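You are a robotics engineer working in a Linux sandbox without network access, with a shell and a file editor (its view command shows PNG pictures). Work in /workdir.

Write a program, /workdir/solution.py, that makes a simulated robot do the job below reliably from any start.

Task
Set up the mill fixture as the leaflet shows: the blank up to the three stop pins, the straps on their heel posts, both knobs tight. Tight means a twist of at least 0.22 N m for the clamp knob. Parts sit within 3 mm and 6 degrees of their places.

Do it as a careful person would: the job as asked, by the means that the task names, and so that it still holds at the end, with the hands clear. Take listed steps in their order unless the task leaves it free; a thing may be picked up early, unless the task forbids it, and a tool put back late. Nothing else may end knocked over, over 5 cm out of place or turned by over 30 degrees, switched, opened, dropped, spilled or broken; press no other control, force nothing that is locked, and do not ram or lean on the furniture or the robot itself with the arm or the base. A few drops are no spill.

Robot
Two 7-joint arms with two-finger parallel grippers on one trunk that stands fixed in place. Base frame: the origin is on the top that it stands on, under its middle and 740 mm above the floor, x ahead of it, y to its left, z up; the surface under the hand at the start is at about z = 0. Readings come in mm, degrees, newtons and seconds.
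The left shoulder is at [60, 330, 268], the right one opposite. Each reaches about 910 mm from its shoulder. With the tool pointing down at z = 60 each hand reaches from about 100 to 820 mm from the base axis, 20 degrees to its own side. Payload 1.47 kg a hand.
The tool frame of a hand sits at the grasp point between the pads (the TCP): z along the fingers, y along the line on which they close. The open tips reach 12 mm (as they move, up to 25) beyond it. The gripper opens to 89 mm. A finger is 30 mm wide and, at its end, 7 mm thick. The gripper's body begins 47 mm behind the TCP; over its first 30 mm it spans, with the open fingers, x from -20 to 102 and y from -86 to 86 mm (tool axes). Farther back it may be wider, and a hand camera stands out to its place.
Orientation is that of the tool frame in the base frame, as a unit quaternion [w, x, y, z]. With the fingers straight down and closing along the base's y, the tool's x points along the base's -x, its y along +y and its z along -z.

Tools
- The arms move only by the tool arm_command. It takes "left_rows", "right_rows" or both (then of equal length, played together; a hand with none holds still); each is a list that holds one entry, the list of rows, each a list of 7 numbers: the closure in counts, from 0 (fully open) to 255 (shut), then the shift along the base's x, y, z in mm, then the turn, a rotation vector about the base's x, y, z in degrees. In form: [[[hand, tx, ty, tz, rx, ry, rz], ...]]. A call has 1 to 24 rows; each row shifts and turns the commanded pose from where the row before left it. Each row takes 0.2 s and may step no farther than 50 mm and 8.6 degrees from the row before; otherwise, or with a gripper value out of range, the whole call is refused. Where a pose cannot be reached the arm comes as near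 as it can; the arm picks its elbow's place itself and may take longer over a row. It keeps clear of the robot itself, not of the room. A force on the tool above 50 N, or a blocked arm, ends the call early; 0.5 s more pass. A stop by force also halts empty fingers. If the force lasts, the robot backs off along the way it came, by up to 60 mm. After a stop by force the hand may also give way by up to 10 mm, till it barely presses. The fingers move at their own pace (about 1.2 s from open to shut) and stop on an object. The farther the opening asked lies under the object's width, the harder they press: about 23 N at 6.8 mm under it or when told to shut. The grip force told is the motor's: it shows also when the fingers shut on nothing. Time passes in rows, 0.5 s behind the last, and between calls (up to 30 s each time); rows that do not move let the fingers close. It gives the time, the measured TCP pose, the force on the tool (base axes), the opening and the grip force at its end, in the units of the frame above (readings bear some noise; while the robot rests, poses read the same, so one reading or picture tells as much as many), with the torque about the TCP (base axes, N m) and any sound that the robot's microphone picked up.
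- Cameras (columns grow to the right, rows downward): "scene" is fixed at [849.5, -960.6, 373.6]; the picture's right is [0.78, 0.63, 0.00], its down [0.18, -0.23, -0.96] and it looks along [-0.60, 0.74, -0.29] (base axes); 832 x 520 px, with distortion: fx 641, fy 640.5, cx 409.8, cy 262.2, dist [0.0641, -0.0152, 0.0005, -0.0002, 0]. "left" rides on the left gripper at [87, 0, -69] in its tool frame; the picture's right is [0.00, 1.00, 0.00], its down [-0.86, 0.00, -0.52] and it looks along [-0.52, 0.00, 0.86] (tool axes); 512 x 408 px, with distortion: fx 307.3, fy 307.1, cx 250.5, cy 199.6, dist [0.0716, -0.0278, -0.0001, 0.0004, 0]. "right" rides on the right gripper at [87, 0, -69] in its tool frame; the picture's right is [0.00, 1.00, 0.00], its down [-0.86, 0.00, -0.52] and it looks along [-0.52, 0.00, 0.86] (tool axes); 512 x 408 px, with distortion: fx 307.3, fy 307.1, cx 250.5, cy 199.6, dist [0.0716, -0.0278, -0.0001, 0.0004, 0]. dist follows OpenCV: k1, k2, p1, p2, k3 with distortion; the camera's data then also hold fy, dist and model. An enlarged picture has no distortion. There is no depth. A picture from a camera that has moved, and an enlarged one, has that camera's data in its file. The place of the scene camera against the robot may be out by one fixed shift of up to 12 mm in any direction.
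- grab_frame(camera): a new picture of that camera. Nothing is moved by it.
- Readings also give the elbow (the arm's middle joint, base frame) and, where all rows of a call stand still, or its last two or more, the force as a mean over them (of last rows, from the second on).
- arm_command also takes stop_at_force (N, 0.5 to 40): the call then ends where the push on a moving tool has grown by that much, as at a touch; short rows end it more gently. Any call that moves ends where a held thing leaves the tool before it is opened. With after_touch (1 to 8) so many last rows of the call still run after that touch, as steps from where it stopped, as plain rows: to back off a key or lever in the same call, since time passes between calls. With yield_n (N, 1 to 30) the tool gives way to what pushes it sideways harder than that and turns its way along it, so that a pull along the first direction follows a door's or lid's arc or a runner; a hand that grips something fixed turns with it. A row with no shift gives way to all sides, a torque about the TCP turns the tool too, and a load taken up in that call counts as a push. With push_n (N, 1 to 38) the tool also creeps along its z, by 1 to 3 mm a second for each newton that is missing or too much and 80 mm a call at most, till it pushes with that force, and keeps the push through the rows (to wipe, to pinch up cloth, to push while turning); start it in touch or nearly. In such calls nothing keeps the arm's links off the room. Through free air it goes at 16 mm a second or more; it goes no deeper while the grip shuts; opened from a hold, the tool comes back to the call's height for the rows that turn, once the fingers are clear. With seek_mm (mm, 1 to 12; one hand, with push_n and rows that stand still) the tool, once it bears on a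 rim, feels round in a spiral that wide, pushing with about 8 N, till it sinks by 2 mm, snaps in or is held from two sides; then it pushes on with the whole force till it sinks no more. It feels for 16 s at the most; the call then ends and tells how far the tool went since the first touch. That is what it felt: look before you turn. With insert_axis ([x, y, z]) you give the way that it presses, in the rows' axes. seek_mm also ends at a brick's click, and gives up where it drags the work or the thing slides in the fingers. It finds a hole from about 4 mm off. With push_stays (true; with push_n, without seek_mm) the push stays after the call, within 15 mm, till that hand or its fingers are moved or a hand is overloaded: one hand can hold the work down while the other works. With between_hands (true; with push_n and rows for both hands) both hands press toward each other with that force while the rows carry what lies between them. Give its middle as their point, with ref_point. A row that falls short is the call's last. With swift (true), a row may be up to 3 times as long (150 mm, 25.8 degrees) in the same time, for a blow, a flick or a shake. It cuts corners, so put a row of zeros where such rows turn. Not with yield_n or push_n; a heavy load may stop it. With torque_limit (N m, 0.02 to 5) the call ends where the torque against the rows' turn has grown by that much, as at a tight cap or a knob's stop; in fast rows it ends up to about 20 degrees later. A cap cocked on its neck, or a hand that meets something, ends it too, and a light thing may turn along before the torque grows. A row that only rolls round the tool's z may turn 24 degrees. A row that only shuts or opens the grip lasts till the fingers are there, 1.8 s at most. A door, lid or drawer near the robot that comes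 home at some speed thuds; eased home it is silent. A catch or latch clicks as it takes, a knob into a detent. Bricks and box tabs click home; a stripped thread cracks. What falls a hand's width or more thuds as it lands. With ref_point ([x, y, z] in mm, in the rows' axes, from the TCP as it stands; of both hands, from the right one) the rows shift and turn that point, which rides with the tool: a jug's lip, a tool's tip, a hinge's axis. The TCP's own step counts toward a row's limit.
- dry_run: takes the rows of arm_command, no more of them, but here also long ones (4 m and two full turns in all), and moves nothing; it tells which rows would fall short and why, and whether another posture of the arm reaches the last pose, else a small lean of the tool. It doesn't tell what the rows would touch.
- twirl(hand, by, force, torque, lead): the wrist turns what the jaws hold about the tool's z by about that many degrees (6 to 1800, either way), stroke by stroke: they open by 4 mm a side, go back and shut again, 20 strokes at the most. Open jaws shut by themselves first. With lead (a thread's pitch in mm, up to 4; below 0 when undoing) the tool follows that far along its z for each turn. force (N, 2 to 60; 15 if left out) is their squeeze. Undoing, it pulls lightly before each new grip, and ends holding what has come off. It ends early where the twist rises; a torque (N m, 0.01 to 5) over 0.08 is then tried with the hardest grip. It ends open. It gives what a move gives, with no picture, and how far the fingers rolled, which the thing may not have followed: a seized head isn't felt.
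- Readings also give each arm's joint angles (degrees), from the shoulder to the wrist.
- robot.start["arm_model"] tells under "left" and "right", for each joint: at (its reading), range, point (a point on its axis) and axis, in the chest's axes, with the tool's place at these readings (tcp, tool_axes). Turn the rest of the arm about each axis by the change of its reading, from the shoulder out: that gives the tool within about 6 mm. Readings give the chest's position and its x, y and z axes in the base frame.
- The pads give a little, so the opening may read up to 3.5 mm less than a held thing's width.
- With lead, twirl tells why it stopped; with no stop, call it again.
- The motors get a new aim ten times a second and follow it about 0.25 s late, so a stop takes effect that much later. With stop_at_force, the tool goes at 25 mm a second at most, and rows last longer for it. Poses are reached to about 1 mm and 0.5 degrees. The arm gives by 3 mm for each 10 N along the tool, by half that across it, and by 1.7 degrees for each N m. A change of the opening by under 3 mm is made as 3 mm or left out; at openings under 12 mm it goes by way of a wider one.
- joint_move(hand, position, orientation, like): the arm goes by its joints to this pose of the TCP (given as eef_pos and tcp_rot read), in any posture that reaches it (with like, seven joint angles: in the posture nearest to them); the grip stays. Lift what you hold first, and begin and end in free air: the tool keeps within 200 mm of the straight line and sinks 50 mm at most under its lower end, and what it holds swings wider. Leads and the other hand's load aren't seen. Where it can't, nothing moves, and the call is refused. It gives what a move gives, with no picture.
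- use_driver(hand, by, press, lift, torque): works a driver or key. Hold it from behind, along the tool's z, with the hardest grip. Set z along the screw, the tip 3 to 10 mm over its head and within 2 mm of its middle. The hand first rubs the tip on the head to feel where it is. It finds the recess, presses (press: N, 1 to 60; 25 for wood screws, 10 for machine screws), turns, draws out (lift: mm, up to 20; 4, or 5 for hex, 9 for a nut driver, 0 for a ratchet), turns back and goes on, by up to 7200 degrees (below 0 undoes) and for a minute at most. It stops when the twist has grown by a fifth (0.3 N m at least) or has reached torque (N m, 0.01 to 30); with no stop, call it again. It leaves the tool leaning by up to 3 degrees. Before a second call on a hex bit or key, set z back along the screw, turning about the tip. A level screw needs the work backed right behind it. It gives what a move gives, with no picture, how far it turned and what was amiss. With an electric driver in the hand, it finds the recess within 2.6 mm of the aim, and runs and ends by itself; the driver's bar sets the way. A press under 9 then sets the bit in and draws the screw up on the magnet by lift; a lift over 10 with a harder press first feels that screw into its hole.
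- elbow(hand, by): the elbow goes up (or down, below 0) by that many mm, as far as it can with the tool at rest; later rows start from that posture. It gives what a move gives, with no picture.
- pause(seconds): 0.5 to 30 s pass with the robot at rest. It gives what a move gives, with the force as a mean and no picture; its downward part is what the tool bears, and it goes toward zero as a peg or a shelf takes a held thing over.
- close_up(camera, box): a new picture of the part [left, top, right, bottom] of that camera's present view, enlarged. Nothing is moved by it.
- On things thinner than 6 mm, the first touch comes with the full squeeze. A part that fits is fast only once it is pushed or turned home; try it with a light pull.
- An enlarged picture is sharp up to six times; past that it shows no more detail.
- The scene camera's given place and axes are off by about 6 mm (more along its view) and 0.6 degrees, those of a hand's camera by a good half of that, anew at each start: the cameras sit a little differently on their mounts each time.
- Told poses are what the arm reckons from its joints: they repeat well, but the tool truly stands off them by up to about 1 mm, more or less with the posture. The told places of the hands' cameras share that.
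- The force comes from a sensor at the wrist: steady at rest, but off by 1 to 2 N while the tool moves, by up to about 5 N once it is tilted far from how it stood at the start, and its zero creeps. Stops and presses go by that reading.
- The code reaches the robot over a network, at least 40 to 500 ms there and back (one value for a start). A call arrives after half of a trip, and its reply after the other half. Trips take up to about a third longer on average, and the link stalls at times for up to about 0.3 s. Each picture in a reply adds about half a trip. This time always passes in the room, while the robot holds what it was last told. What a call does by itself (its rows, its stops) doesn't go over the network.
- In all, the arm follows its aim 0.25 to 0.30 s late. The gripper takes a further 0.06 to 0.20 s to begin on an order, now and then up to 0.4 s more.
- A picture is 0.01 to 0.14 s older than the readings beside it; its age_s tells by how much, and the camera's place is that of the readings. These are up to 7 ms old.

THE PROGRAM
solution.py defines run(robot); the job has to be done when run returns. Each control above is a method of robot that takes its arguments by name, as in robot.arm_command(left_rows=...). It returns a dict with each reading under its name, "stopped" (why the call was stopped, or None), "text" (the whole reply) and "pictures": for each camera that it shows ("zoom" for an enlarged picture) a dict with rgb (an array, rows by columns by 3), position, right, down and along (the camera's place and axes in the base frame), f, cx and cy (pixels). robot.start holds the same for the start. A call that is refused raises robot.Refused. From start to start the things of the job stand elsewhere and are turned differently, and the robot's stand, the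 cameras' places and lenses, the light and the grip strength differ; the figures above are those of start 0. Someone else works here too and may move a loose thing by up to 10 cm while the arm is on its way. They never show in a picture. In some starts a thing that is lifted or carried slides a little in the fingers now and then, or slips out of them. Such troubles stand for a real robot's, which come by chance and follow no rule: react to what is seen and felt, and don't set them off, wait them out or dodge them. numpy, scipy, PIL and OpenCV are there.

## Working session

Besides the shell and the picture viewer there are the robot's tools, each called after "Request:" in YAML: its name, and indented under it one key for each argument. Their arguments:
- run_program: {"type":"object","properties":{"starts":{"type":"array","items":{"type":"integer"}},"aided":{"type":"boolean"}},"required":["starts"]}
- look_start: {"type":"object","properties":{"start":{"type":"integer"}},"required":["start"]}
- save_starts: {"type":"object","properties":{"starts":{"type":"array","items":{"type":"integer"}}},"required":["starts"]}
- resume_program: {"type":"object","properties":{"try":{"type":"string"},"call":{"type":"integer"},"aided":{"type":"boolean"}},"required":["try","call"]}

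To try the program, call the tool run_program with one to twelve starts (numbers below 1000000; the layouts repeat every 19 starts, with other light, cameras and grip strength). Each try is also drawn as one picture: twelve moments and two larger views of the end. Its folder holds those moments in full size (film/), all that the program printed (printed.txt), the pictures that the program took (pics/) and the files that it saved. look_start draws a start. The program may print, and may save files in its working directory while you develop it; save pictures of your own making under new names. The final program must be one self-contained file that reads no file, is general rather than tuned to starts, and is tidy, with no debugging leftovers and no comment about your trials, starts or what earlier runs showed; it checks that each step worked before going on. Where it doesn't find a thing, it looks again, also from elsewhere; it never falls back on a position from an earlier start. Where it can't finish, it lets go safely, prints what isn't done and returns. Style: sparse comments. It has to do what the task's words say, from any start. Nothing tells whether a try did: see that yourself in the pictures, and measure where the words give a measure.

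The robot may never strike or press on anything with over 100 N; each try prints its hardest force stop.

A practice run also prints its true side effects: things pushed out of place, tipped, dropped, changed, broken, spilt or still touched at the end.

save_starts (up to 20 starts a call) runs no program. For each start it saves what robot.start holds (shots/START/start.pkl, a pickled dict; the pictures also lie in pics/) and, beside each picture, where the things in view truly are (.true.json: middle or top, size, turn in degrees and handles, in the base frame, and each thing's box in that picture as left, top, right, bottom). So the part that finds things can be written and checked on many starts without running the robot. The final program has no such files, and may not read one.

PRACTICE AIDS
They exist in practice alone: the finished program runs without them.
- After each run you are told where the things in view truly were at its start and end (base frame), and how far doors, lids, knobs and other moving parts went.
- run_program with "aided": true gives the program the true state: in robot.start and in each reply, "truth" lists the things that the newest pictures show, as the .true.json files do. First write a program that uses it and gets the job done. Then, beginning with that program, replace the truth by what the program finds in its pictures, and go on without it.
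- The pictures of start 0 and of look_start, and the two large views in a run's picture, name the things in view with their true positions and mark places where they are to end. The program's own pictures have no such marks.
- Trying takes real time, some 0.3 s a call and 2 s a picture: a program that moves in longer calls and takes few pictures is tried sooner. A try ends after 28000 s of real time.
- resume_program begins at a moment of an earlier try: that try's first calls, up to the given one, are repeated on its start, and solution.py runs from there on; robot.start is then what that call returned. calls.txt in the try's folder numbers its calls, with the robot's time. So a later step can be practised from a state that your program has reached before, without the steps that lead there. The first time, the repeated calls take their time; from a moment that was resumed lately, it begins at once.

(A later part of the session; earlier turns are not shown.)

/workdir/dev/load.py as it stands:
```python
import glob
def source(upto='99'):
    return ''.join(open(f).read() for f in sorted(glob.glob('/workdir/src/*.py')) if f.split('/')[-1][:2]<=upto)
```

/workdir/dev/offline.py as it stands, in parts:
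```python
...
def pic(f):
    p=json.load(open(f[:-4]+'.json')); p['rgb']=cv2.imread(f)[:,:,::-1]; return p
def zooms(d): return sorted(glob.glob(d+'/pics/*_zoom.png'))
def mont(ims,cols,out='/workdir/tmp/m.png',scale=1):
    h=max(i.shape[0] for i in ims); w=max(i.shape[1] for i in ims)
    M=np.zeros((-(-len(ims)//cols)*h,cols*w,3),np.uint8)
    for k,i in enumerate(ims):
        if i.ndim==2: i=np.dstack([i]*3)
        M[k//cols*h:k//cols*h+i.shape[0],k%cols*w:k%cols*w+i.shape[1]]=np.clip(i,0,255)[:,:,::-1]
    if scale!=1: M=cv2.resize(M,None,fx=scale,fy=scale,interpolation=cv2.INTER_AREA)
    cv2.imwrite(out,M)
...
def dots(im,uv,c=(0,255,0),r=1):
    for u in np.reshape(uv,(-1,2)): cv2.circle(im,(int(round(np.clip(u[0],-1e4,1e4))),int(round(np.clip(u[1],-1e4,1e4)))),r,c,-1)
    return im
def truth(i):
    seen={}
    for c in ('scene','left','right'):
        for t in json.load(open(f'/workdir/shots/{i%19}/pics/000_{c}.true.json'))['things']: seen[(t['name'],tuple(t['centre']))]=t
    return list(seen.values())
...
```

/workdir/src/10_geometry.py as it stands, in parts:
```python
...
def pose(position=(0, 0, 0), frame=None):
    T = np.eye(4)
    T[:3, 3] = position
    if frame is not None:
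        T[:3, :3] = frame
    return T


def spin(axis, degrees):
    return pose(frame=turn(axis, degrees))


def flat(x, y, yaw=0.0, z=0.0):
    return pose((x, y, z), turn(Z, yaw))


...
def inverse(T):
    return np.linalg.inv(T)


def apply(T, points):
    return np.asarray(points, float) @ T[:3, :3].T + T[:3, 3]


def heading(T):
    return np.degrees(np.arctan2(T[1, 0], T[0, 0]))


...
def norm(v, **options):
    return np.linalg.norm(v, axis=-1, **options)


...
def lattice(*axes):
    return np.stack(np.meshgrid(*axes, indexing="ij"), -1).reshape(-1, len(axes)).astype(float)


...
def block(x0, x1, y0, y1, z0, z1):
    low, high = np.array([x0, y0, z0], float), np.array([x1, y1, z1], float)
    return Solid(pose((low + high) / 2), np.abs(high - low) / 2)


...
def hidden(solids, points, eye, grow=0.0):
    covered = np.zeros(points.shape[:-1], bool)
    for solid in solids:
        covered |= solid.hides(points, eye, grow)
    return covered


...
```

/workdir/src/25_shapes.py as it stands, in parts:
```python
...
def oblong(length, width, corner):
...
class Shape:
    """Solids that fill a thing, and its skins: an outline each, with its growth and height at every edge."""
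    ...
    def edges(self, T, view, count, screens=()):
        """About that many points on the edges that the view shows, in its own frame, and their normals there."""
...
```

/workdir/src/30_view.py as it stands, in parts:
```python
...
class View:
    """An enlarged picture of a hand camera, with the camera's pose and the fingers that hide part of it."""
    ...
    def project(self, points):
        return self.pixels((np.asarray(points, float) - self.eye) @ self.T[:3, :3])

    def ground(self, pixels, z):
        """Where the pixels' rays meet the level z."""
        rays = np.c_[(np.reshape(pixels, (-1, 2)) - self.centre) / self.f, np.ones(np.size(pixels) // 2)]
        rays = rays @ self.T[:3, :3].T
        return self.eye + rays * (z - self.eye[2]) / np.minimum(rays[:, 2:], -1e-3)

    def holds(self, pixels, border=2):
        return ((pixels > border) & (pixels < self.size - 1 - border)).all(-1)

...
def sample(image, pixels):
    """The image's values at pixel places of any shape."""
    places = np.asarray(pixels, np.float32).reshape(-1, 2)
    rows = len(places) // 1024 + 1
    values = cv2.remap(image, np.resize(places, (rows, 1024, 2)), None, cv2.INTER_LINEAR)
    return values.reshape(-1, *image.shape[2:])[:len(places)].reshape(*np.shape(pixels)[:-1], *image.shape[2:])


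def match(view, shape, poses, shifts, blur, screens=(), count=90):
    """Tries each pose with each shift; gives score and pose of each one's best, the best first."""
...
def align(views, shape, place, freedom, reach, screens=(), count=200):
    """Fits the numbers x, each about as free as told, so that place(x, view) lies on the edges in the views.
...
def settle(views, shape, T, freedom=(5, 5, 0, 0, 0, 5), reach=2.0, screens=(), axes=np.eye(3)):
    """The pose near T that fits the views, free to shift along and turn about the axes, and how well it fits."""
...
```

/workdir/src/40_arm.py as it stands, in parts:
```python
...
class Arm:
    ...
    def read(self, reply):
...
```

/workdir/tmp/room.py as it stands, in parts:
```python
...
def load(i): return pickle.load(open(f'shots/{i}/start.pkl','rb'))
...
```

View /workdir/tmp/m.png

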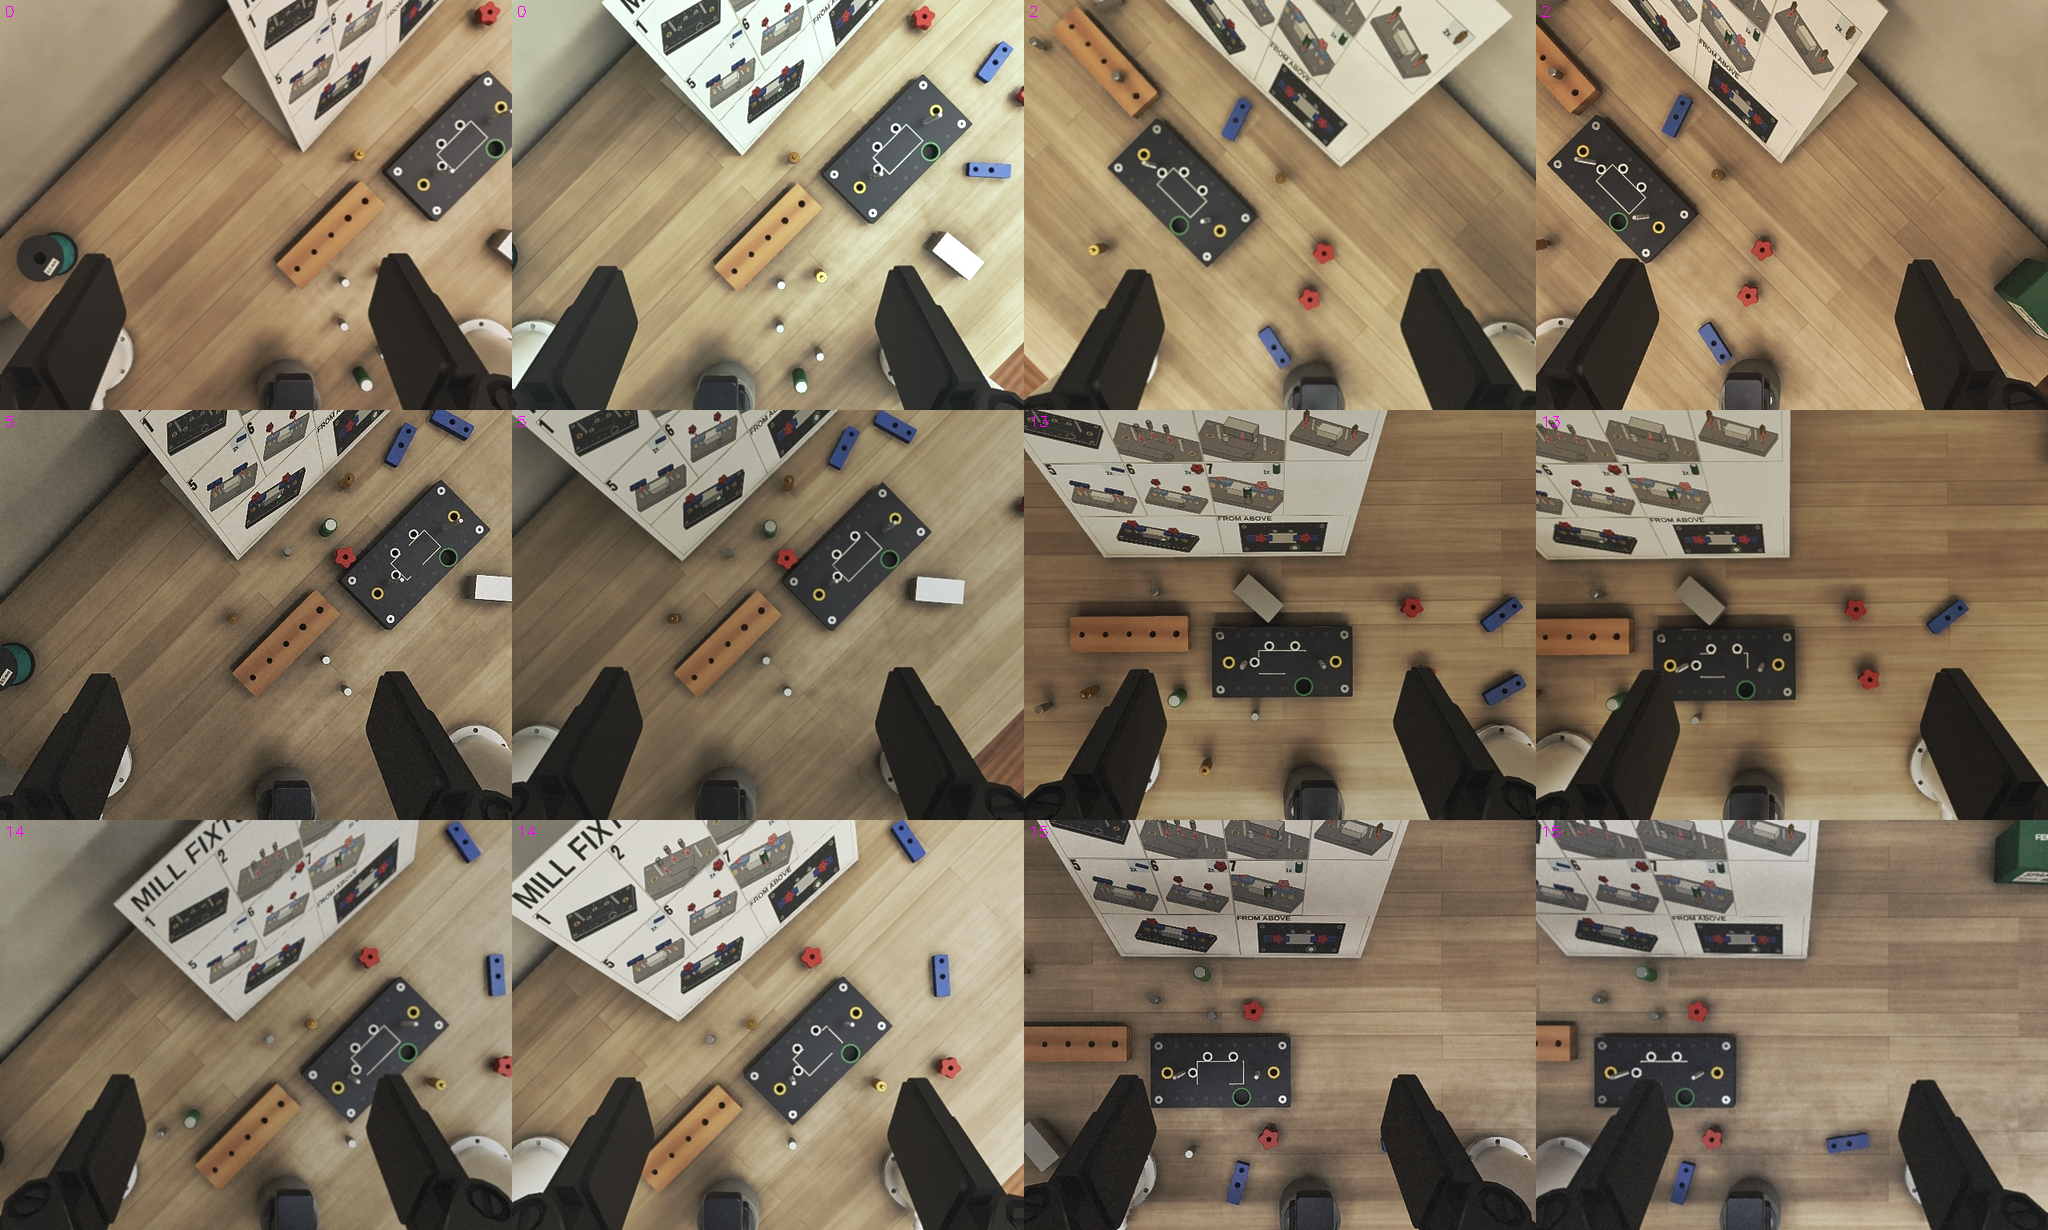

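```bash
cd /workdir && cat > /tmp/a.py <<'E'
exec(open('/workdir/dev/offline.py').read())
def grid(reach,step): 
    g=lattice(*[np.arange(-(reach//step),reach//step+1)*step]*2,[0]); return g[norm(g)<=reach+step/2]
def find_plate(view):
    cells=lattice(np.arange(-100,900,8.),np.arange(-700,700,8.),[DECK]).reshape(125,175,3)
    px=view.project(cells)
    seen=view.holds(px)&~hidden(view.fingers,cells,view.eye,4)
    light=sample(view.rgb.max(2),px)
    dark=ndimage.uniform_filter((seen&(light<0.55*np.median(light[seen]))).astype(float),13)
    for k in range(3):
        at=cells[np.unravel_index(dark.argmax(),dark.shape)]
        dark[norm(cells-at)<130]=0
        r=match(view,PLATE,[flat(*at[:2],a) for a in range(0,360,4)],grid(80,4),2.5,count=120)
        res=[settle([view],PLATE,T,reach=4) for s,T in r[:4]]
        T,q=max(res,key=lambda e:e[1])
        if q>.55: break
    return T,q,k,r[0][0],[round(e[1],2) for e in res]
out={}
SHEET=Shape([],[(oblong(420,297,0.1),(0,0))])
for k in (0,1,2,3,4,5,6,7,9,13,14,15):
    z=zooms(f'/workdir/runs/006_start{k}')
    for f in (z[0],z[5]):
        t=time.time(); v=View(pic(f),np.zeros(6),88.8)
        T,q,n,s,qs=find_plate(v); print(k,T[:2,3],round(heading(T),1),round(q,2),n,round(s,2),np.array(qs).tolist(),round(time.time()-t,1))
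    out[k]=T
    for t in truth(k):
        if t['name'] in('fixture leaflet','pin rack'): print('    ',t['name'],apply(inverse(T),t['centre']),round(t['yaw']-heading(T),1))
pickle.dump(out,open('/workdir/tmp/plates.pkl','wb'))
E
python3 /tmp/a.py
```

```text
0 [ 419.8 -292.2] -44.8 0.79 2 0.7 [0.79, 0.79, 0.63, 0.79] 6.0
0 [ 414.7 -286.3] -44.9 0.93 0 0.7 [0.93, 0.93, 0.76, 0.93] 1.7
     pin rack [-255.9   47.6   11. ] -0.1
     fixture leaflet [ 18.2 282.6 133. ] 1.9
1 [344.8 218.7] -134.4 0.82 0 0.67 [0.82, 0.82, 0.68, 0.68] 1.8
1 [338.3 220.3] -134.9 0.83 0 0.73 [0.83, 0.83, 0.65, 0.65] 1.7
     fixture leaflet [ 48.8 295.5 133. ] 1.9
     pin rack [-264.7   54.8   11. ] -0.1
2 [341.3 220.4] -134.7 0.89 0 0.72 [0.89, 0.89, 0.75, 0.75] 1.6
2 [345.9 223.9] -135.2 0.84 0 0.72 [0.84, 0.67, 0.84, 0.83] 1.3
     fixture leaflet [-51.7 315.9 133. ] 1.2
     pin rack [-247.2   64.7   11. ] -1.8
3 [415.1 224.6] -135.3 0.91 0 0.75 [0.89, 0.91, 0.75, 0.89] 1.3
3 [420.9 226.1] -135.1 0.79 0 0.68 [0.78, 0.79, 0.64, 0.78] 1.6
     fixture leaflet [ 83.1 239.3 133. ] 8.1
4 [414.  221.3] -135.0 0.85 0 0.72 [0.85, 0.85, 0.68, 0.68] 1.7
4 [409.3 214.7] -134.6 0.58 0 0.61 [0.58, 0.58, 0.51, 0.51] 1.5
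     fixture leaflet [106.3 249.2 133. ] 1.6
     pin rack [-268.4   52.3   11. ] -0.4
5 [ 419.2 -217.1] -44.7 0.88 0 0.74 [0.87, 0.72, 0.88, 0.88] 1.5
5 [ 416.  -217.8] -45.1 0.92 0 0.79 [0.91, 0.72, 0.91, 0.92] 1.3
     fixture leaflet [ -3.9 299.  133. ] -0.9
     pin rack [-258.7   47.6   11. ] 0.1
6 [344.3 219.7] -135.3 0.91 0 0.78 [0.91, 0.91, 0.75, 0.91] 1.3
6 [345.1 217.9] -135.1 0.8 0 0.7 [0.8, 0.8, 0.64, 0.8] 1.4
     fixture leaflet [ 33.6 197.9 133. ] -1.9
     pin rack [-261.7   47.4   11. ] 0.1
7 [420.2 218.4] -135.2 0.89 0 0.79 [0.89, 0.89, 0.7, 0.89] 1.3
7 [417.5 221.6] -135.0 0.82 0 0.65 [0.82, 0.82, 0.67, 0.82] 2.0
     fixture leaflet [ 90.8 255.3 133. ] 6.0
9 [343.4 149.3] -134.7 0.84 0 0.75 [0.84, 0.84, 0.69, 0.69] 1.5
9 [342.9 151.9] -134.9 0.82 0 0.75 [0.82, 0.82, 0.69, 0.82] 1.4
     fixture leaflet [-34.4 316.1 133. ] 5.9
     pin rack [-259.6   53.3   11. ] -0.1
13 [240.6  48.6] -89.5 0.89 0 0.74 [0.89, 0.89, 0.7, 0.7] 1.6
13 [236.5  44.7] -89.8 0.87 0 0.69 [0.87, 0.87, 0.68, 0.68] 1.4
     fixture leaflet [-102.5  280.8  133. ] -0.2
     pin rack [-265.1   52.3   11. ] -0.2
14 [ 278.8 -150.9] -44.8 0.74 1 0.72 [0.74, 0.74, 0.57, 0.57] 3.0
14 [ 278.  -153.2] -45.1 0.88 0 0.74 [0.88, 0.88, 0.72, 0.72] 1.5
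     fixture leaflet [ 74.3 290.2 133. ] -2.9
15 [239.4 153.6] -89.8 0.86 0 0.63 [0.86, 0.86, 0.5, 0.67] 1.5
15 [238.7 147.5] -90.2 0.79 0 0.66 [0.79, 0.78, 0.54, 0.67] 1.5
     fixture leaflet [ 31.7 295.4 133. ] -0.8
     pin rack [-262.6   48.6   11. ] 0.2
```

```bash
cd /workdir && cat > /tmp/a.py <<'E'
exec(open('/workdir/dev/offline.py').read())
plates=pickle.load(open('/workdir/tmp/plates.pkl','rb'))
def grid(reach,step): 
    g=lattice(*[np.arange(-(reach//step),reach//step+1)*step]*2,[0]); return g[norm(g)<=reach+step/2]
ims=[]
for k in (14,9,6,13):
    z=zooms(f'/workdir/runs/006_start{k}')
    t=[t for t in truth(k) if t['name']=='fixture leaflet'][0]
    T=flat(*t['centre'][:2],t['yaw'])
    for f in (z[0],z[5]):
        v=View(pic(f),np.zeros(6),88.8)
        im=np.ascontiguousarray(v.rgb.astype(np.uint8))
        for y in (-96.5,0,96.5):
            for zz in (0,265):
                dots(im,v.project(apply(T,np.linspace((-210,y,zz),(210,y,zz),30))),(255,0,0) if zz else (0,255,0))
        ims.append(im)
mont(ims,4)
E
python3 /tmp/a.py
```

```text
(no output)
```

View /workdir/tmp/m.png

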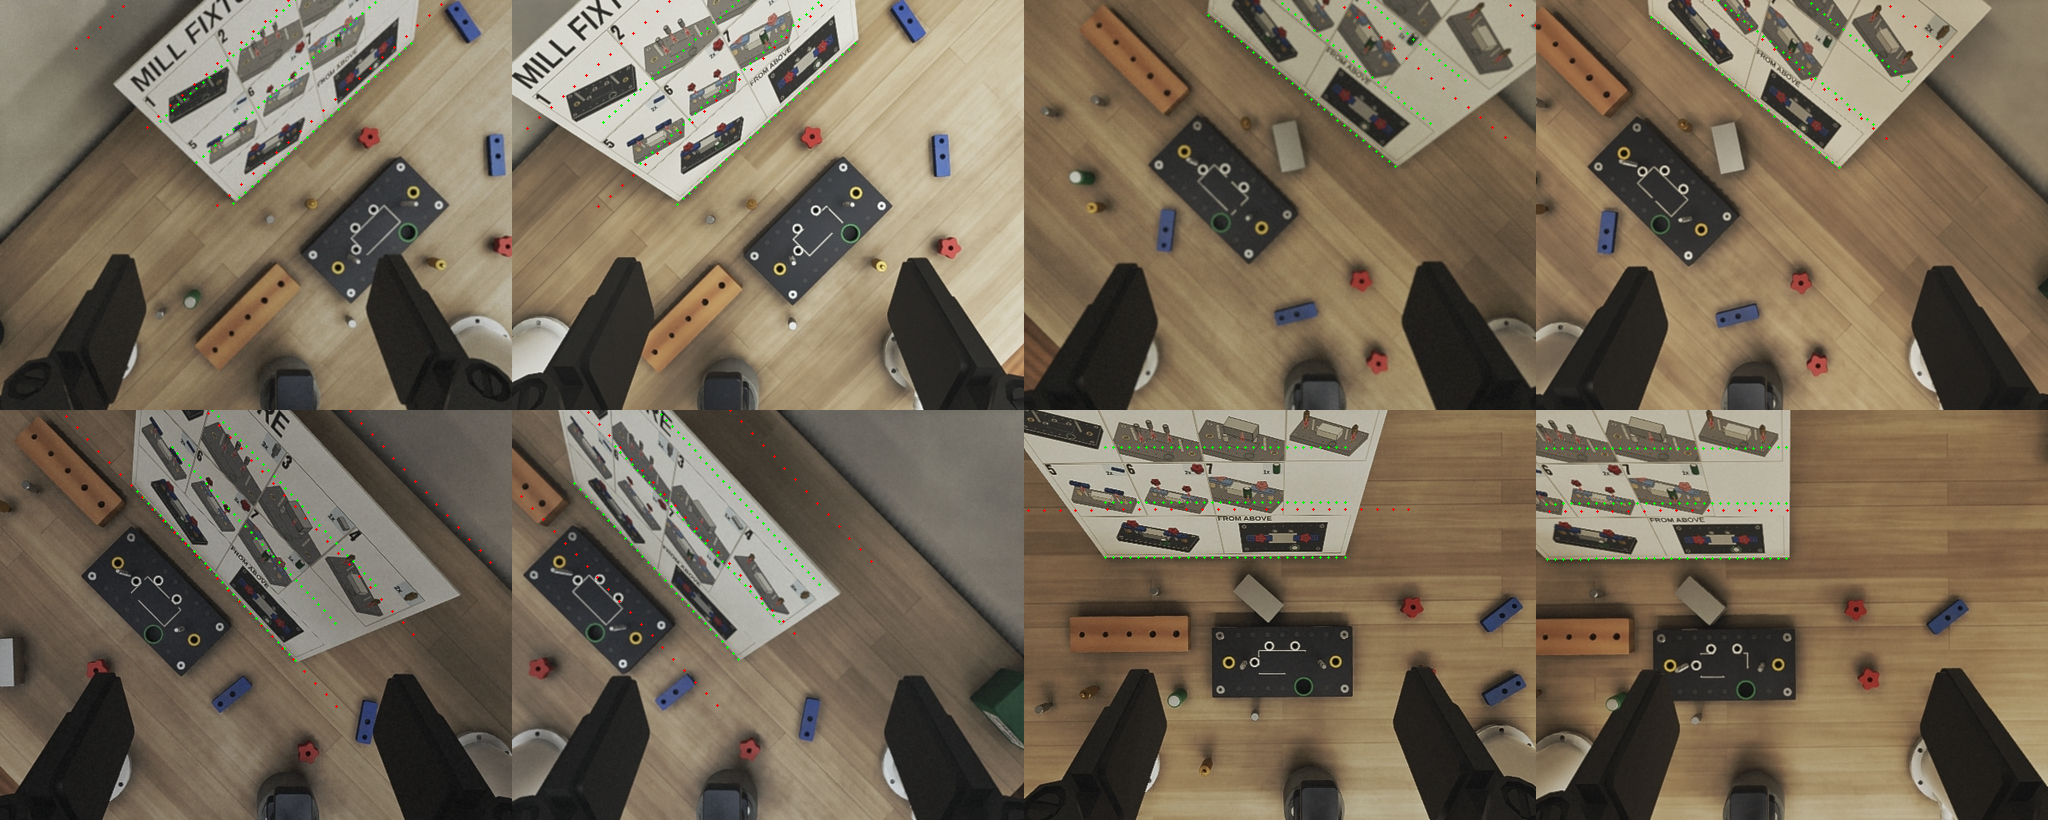

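```bash
cd /workdir && cat > /tmp/a.py <<'E'
exec(open('/workdir/dev/offline.py').read())
plates=pickle.load(open('/workdir/tmp/plates.pkl','rb'))
def grid(reach,step): 
    g=lattice(*[np.arange(-(reach//step),reach//step+1)*step]*2,[0]); return g[norm(g)<=reach+step/2]
SHEET=Shape([],[(oblong(420,297,0.1),(0,0))])
def LEAN(a): return pose((0,0,2))@spin(X,a)@pose((0,148.5,0))
ims=[]
for k in plates:
    z=zooms(f'/workdir/runs/006_start{k}')
    t=[t for t in truth(k) if t['name']=='fixture leaflet'][0]
    T=flat(*t['centre'][:2],t['yaw'])@pose((0,-96.5,0))
    vs=[View(pic(f),np.zeros(6),88.8) for f in (z[0],z[5])]
    x,q=align(vs,SHEET,lambda x,v:T@flat(*x[:3])@LEAN(63+x[3]),[10,10,2,5],12)
    print(k,x,round(q,2),end=' | ')
    for v in vs:
        t0=time.time()
        r=match(v,SHEET,[plates[k]@flat(0,180,a)@LEAN(62) for a in range(-20,21,2)],grid(230,5),4,count=120)
        P=r[0][1]; P,q=settle([v],SHEET,P,(10,10,0,0,0,2),8)
        E=inverse(T)@P@inverse(LEAN(62)); print(E[:2,3],round(heading(E),1),round(r[0][0],2),round(q,2),len(SHEET.edges(P,v,200)[0]),round(time.time()-t0,1),end=' | ')
    print()
E
python3 /tmp/a.py
```

```text
0 [-4.9  3.6  0.6  1.2] 0.79 | [-0.1  3.1] 0.8 0.4 0.87 76 1.4 | [-4.2  4.3] 0.6 0.46 0.93 77 1.1 | 
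1 [ 0.4  0.9  0.9 -3.2] 0.69 | [4.2 6. ] 2.5 0.56 0.72 96 1.2 | [ 4.6 -4.1] 0.3 0.48 0.81 107 1.1 | 
2 [ 1.5 -1.8  0.4  2. ] 0.86 | [ 3.5 -1.7] 0.7 0.49 0.94 82 1.1 | [-0.9 -1.9] 0.3 0.38 0.93 81 0.9 | 
3 [-6.1 -1.2 -0.6 -5.9] 0.73 | [3.3 3.6] 1.5 0.52 0.7 96 0.9 | [-3.6  4.8] 1.3 0.51 0.67 103 0.9 | 
4 [ 2.4 -2.5 -0.4 -4. ] 0.84 | [7.2 6. ] 1.9 0.51 0.65 94 0.9 | [5.6 1.8] 1.2 0.55 0.75 106 0.8 | 
5 [-0.9  2.8 -0.2 -4.7] 0.85 | [-1.1  6.6] 0.5 0.47 0.97 74 1.0 | [0.6 2.6] -0.0 0.51 0.98 73 0.8 | 
6 [ 0.1  0.7 -0.1  0.5] 0.65 | [9.1 5.4] 2.2 0.49 0.62 116 0.9 | [8.  9.3] 2.4 0.46 0.54 112 0.8 | 
7 [-4.6  4.4  0.1  4.6] 0.49 | [0.1 6.6] -0.1 0.52 0.83 91 0.8 | [1.9 5.3] 1.5 0.5 0.71 101 0.8 | 
9 [ 0.8  0.7 -0.  -2.4] 0.9 | [0.9 1.8] 0.2 0.52 0.91 75 0.8 | [-0.1 -0.3] -0.1 0.47 0.9 87 1.0 | 
13 [ 4.3  0.7  0.4 -6.1] 0.78 | [-3.1  3.8] -0.7 0.56 0.79 99 1.3 | [ 4.4 -0.5] 0.2 0.48 0.95 77 1.1 | 
14 [ 4.   0.7  0.3 -3.8] 0.87 | [1.7 5. ] -1.0 0.44 0.6 99 1.1 | [6.2 1.1] 0.0 0.45 0.89 95 1.0 | 
15 [ 1.4  0.1  0.4 -6.4] 0.76 | [-7.9  4.7] -0.9 0.56 0.72 99 1.1 | [ 0.6 -0.2] 0.0 0.58 0.92 81 0.8 | 
```

```bash
cd /workdir && cat > /tmp/a.py <<'E'
exec(open('/workdir/dev/offline.py').read())
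plates=pickle.load(open('/workdir/tmp/plates.pkl','rb'))
def grid(reach,step): 
    g=lattice(*[np.arange(-(reach//step),reach//step+1)*step]*2,[0]); return g[norm(g)<=reach+step/2]
for lean,L in ((56,318),(58,311),(60,304),(60,297),(62,298)):
  SHEET=Shape([],[(oblong(420,L,0.1),(0,0))])
  def LEAN(a): return pose((0,0,1.5))@spin(X,a)@pose((0,L/2,0))
  out=[]
  for k in plates:
    z=zooms(f'/workdir/runs/006_start{k}')
    t=[t for t in truth(k) if t['name']=='fixture leaflet'][0]
    T=flat(*t['centre'][:2],t['yaw'])@pose((0,-96.5,0))
    for f in (z[0],z[5]):
        v=View(pic(f),np.zeros(6),88.8)
        P,q=settle([v],SHEET,T@LEAN(lean),(10,10,3,.3,.3,2),8)
        E=inverse(T)@P@inverse(LEAN(lean)); out.append([*E[:2,3],heading(E),q*100])
  out=np.array(out); print(lean,L,out.mean(0),out.std(0),out[:,3].min())
E
python3 /tmp/a.py
```

```text
56 318 [ 1.6  0.8  0.2 88.4] [3.2 2.8 0.3 8.3] 67.10814847665269
58 311 [ 1.2  0.8  0.1 90.6] [3.  2.8 0.3 6. ] 75.41409929373079
60 304 [ 0.4  0.5  0.1 96.4] [3.2 2.6 0.3 0.9] 94.51104984631073
60 297 [ 0.5  0.3  0.1 95.9] [3.  2.8 0.4 1.2] 92.21074397975687
62 298 [ 1.   1.2  0.4 91. ] [3.2 2.4 0.6 6.8] 77.71788493893095
```

```bash
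cd /workdir && cat > /tmp/a.py <<'E'
exec(open('/workdir/dev/offline.py').read())
plates=pickle.load(open('/workdir/tmp/plates.pkl','rb'))
LEAN=pose((0,0,1.5))@spin(X,60)@pose((0,151,0))
import collections
print(collections.Counter((t['name'],tuple(t['size']),t['tilt']) for k in range(19) for t in truth(k)))
def oddness(view,solids):
    px=lattice(np.arange(1,view.size[1],3),np.arange(1,view.size[0],3))[:,::-1]
    g=view.ground(px,0)
    known=(hidden(solids+view.fingers,g,view.eye,5)).reshape(-1,len(np.arange(1,view.size[0],3)))
    known=cv2.resize(known.astype(np.uint8),tuple(view.size),interpolation=0)>0
    rgb=view.rgb.copy(); rgb[known]=np.median(rgb[~known],0) if (~known).any() else 100
    s=view.f/view.eye[2]
    wood=cv2.medianBlur(rgb.astype(np.uint8),int(55*s)*2+1).astype(np.float32)
    d=cv2.GaussianBlur(np.log(rgb+20),(0,0),1.2*s)-cv2.GaussianBlur(np.log(wood+20),(0,0),6)
    v=d[~known][::7]
    for _ in range(5):
        W=np.linalg.inv(np.linalg.cholesky(v.T@v/len(v)+1e-5*np.eye(3)))
        v=v[norm(v@W.T)<3.5]
    m=norm(d@W.T); m[known]=0
    return m,d
ims=[]
for k,j in ((2,1),(2,3),(13,1),(13,2),(15,1),(5,3),(0,4),(7,1)):
    z=zooms(f'/workdir/runs/006_start{k}')
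    sol=PLATE.at(plates[k])+TRUNK
    for t in truth(k):
        if t['name']=='fixture leaflet': sol.append(block(-210,210,-151,151,-5,0).at(flat(*t['centre'][:2],t['yaw'])@pose((0,-96.5,0))@LEAN))
        if t['name']=='pin rack': sol+=RACK.at(flat(*t['centre'][:2],t['yaw']))
    v=View(pic(z[j]),np.zeros(6),88.8); t=time.time()
    m,d=oddness(v,sol)
    ims+=[v.rgb,cv2.applyColorMap(np.clip(m*20,0,255).astype(np.uint8),cv2.COLORMAP_JET)[:,:,::-1]]
print(time.time()-t)
mont(ims,4)
E
python3 /tmp/a.py
```

```text
Counter({('stop pin', (14.0, 14.0, 31.0), 0): 53, ('heel post', (18.0, 18.0, 46.0), 0): 36, ('strap clamp', (72.0, 24.0, 10.0), 0): 36, ('clamp knob', (35.0, 36.0, 23.0), 0): 35, ('aluminium blank', (80.0, 40.0, 25.0), 0): 19, ('height puck', (24.0, 24.0, 38.0), 0): 19, ('fixture leaflet', (420.0, 193.0, 265.0), 0): 19, ('pin rack', (200.0, 60.0, 22.0), 0): 16, ('stop pin', (14.0, 14.0, 31.0), 90): 2, ('heel post', (18.0, 18.0, 46.0), 90): 1, ('reel of wire', (75.0, 75.0, 44.0), 0): 1})
0.17155909538269043
```

View /workdir/tmp/m.png

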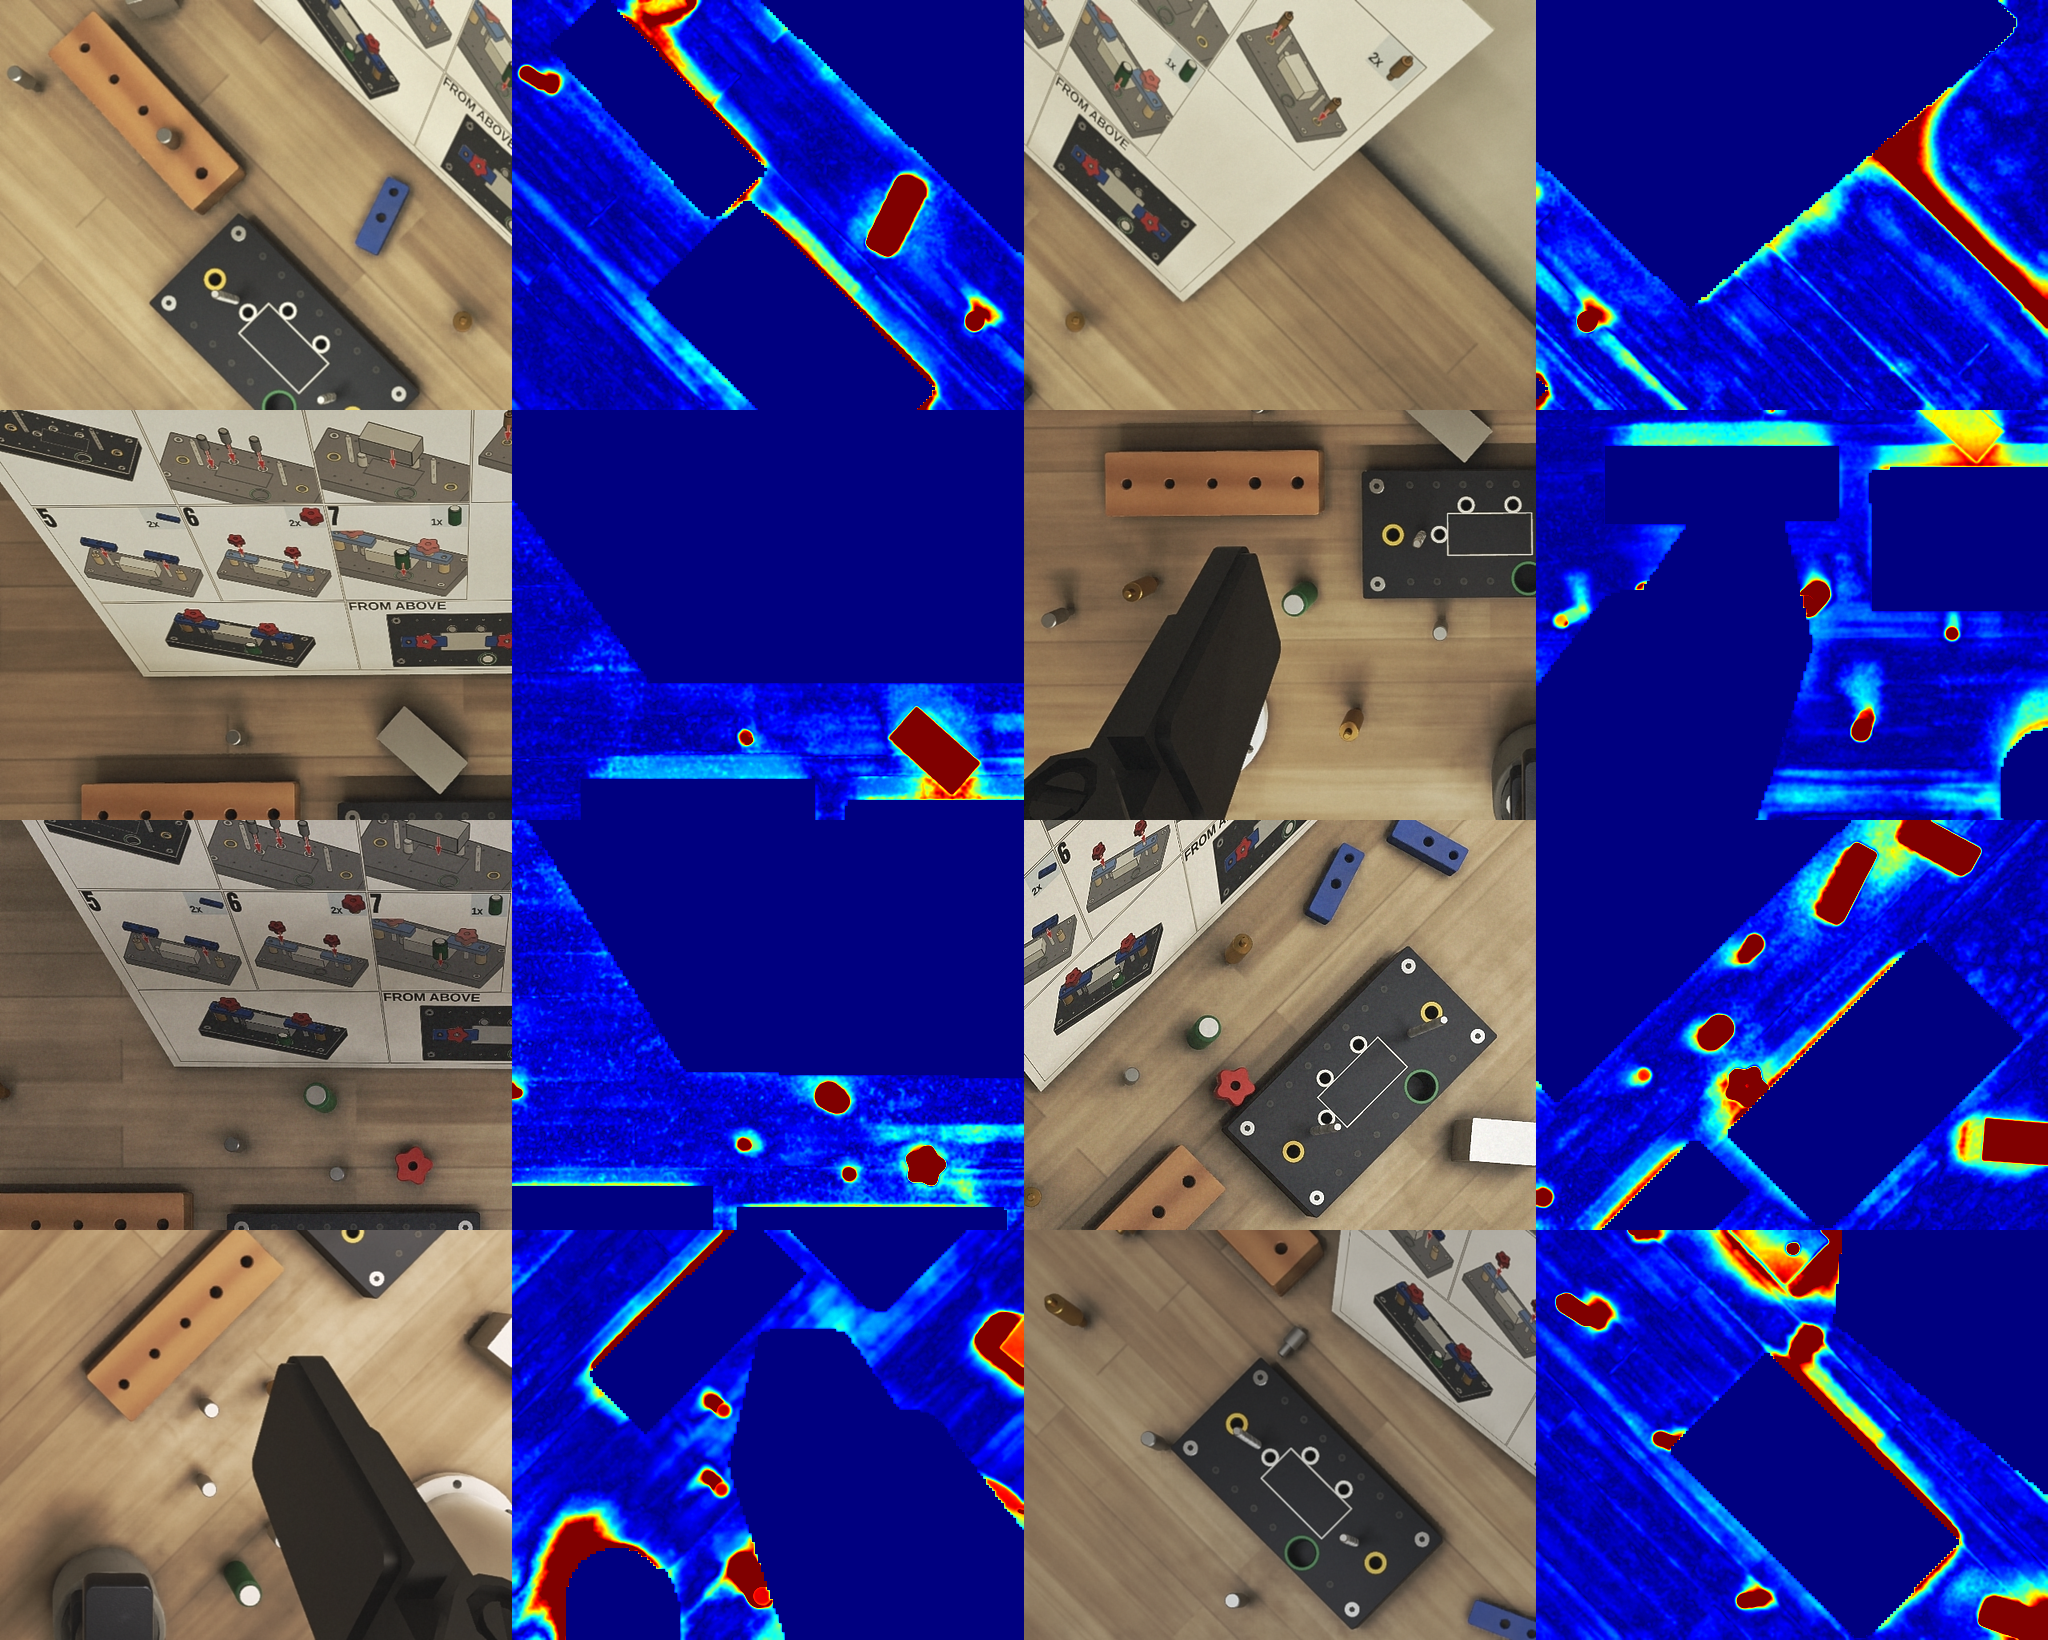

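```bash
cd /workdir && cat > /tmp/a.py <<'E'
exec(open('/workdir/dev/offline.py').read())
plates=pickle.load(open('/workdir/tmp/plates.pkl','rb'))
LEAN=pose((0,0,1.5))@spin(X,60)@pose((0,151,0))
def tint(view,solids):
    px=lattice(np.arange(1,view.size[1],3),np.arange(1,view.size[0],3))[:,::-1]
    g=view.ground(px,0)
    known=(hidden(solids,g,view.eye,5)|hidden(view.fingers,g,view.eye,1)).reshape(-1,len(np.arange(1,view.size[0],3)))
    known=cv2.resize(known.astype(np.uint8),tuple(view.size),interpolation=0)>0
    s=view.f/view.eye[2]
    L=np.log(cv2.GaussianBlur(view.rgb,(0,0),1.2*s)+4)
    c=np.dstack([L[...,2]-L[...,0],2*L[...,1]-L[...,0]-L[...,2]])
    c-=np.median(c[~known],0); c[known]=0
    c8=np.clip(c*160+128,0,255).astype(np.uint8)
    c-=(np.dstack([cv2.medianBlur(np.ascontiguousarray(c8[...,k]),int(55*s)*2+1) for k in (0,1)]).astype(np.float32)-127.5)/160
    c[known]=0
    return c
ims=[]
rows=[]
for k,j in ((2,1),(2,6),(13,1),(13,2),(15,1),(5,3),(0,4),(0,9),(7,1),(14,2),(3,1),(9,6)):
    z=zooms(f'/workdir/runs/006_start{k}')
    sol=PLATE.at(plates[k])+TRUNK
    for t in truth(k):
        if t['name']=='fixture leaflet': sol.append(block(-210,210,-151,151,-5,0).at(flat(*t['centre'][:2],t['yaw'])@pose((0,-96.5,0))@LEAN))
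    v=View(pic(z[j]),np.zeros(6),88.8); t=time.time()
    c=tint(v,sol)
    ims+=[v.rgb,np.dstack([128-c[...,0]*250-c[...,1]*120,128+c[...,1]*250,128+c[...,0]*250-c[...,1]*120])]
    for t in truth(k):
        p=v.project(np.r_[t['centre'][:2],t['foot_top_z'][1]-2])
        if v.holds(p) and t['name']!='fixture leaflet':
            w=c[max(int(p[1])-9,0):int(p[1])+10,max(int(p[0])-9,0):int(p[0])+10].reshape(-1,2); m=norm(w)
            if m.max()>0: rows.append((t['name'],k,np.round(w[m>=np.percentile(m,80)].mean(0),2).tolist()))
import collections
D=collections.defaultdict(list)
for n,k,c in rows: D[n].append('%.2f,%.2f'%tuple(c))
for n in D: print(n,' '.join(D[n]))
mont(ims,6,scale=.67)
E
python3 /tmp/a.py
```

```text
stop pin 0.33,-0.07 0.56,-0.01 0.57,-0.00 0.28,0.01 0.29,-0.01 0.28,-0.01 0.30,-0.03 0.30,-0.03 0.39,-0.11 0.37,-0.10 0.38,-0.11 0.39,-0.07 0.38,-0.11 0.36,-0.06 0.33,-0.06 0.31,-0.02 0.27,-0.04 0.34,-0.09 0.35,-0.02 0.30,-0.03
heel post -0.41,0.13 -0.46,0.17 -0.33,0.18 -0.48,0.16 -0.43,0.22 -0.26,0.28 -0.49,0.19 -0.46,0.20
strap clamp 1.09,-0.35 1.08,-0.32 0.96,-0.40 1.04,-0.38 1.04,-0.37 1.01,-0.35
pin rack 0.03,-0.09 0.08,-0.10 0.29,-0.06 0.13,-0.08 0.19,-0.00 0.05,-0.14 0.10,-0.12 0.14,-0.08
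aluminium blank 0.14,0.03 0.07,0.02 0.30,-0.07 0.30,-0.07 0.24,0.00
height puck 0.41,-0.07 0.31,0.51 0.31,0.41 0.38,0.15 0.37,0.37 0.33,-0.04 0.39,0.56
clamp knob -0.70,-0.99 -0.62,-0.91 -0.68,-1.00
```

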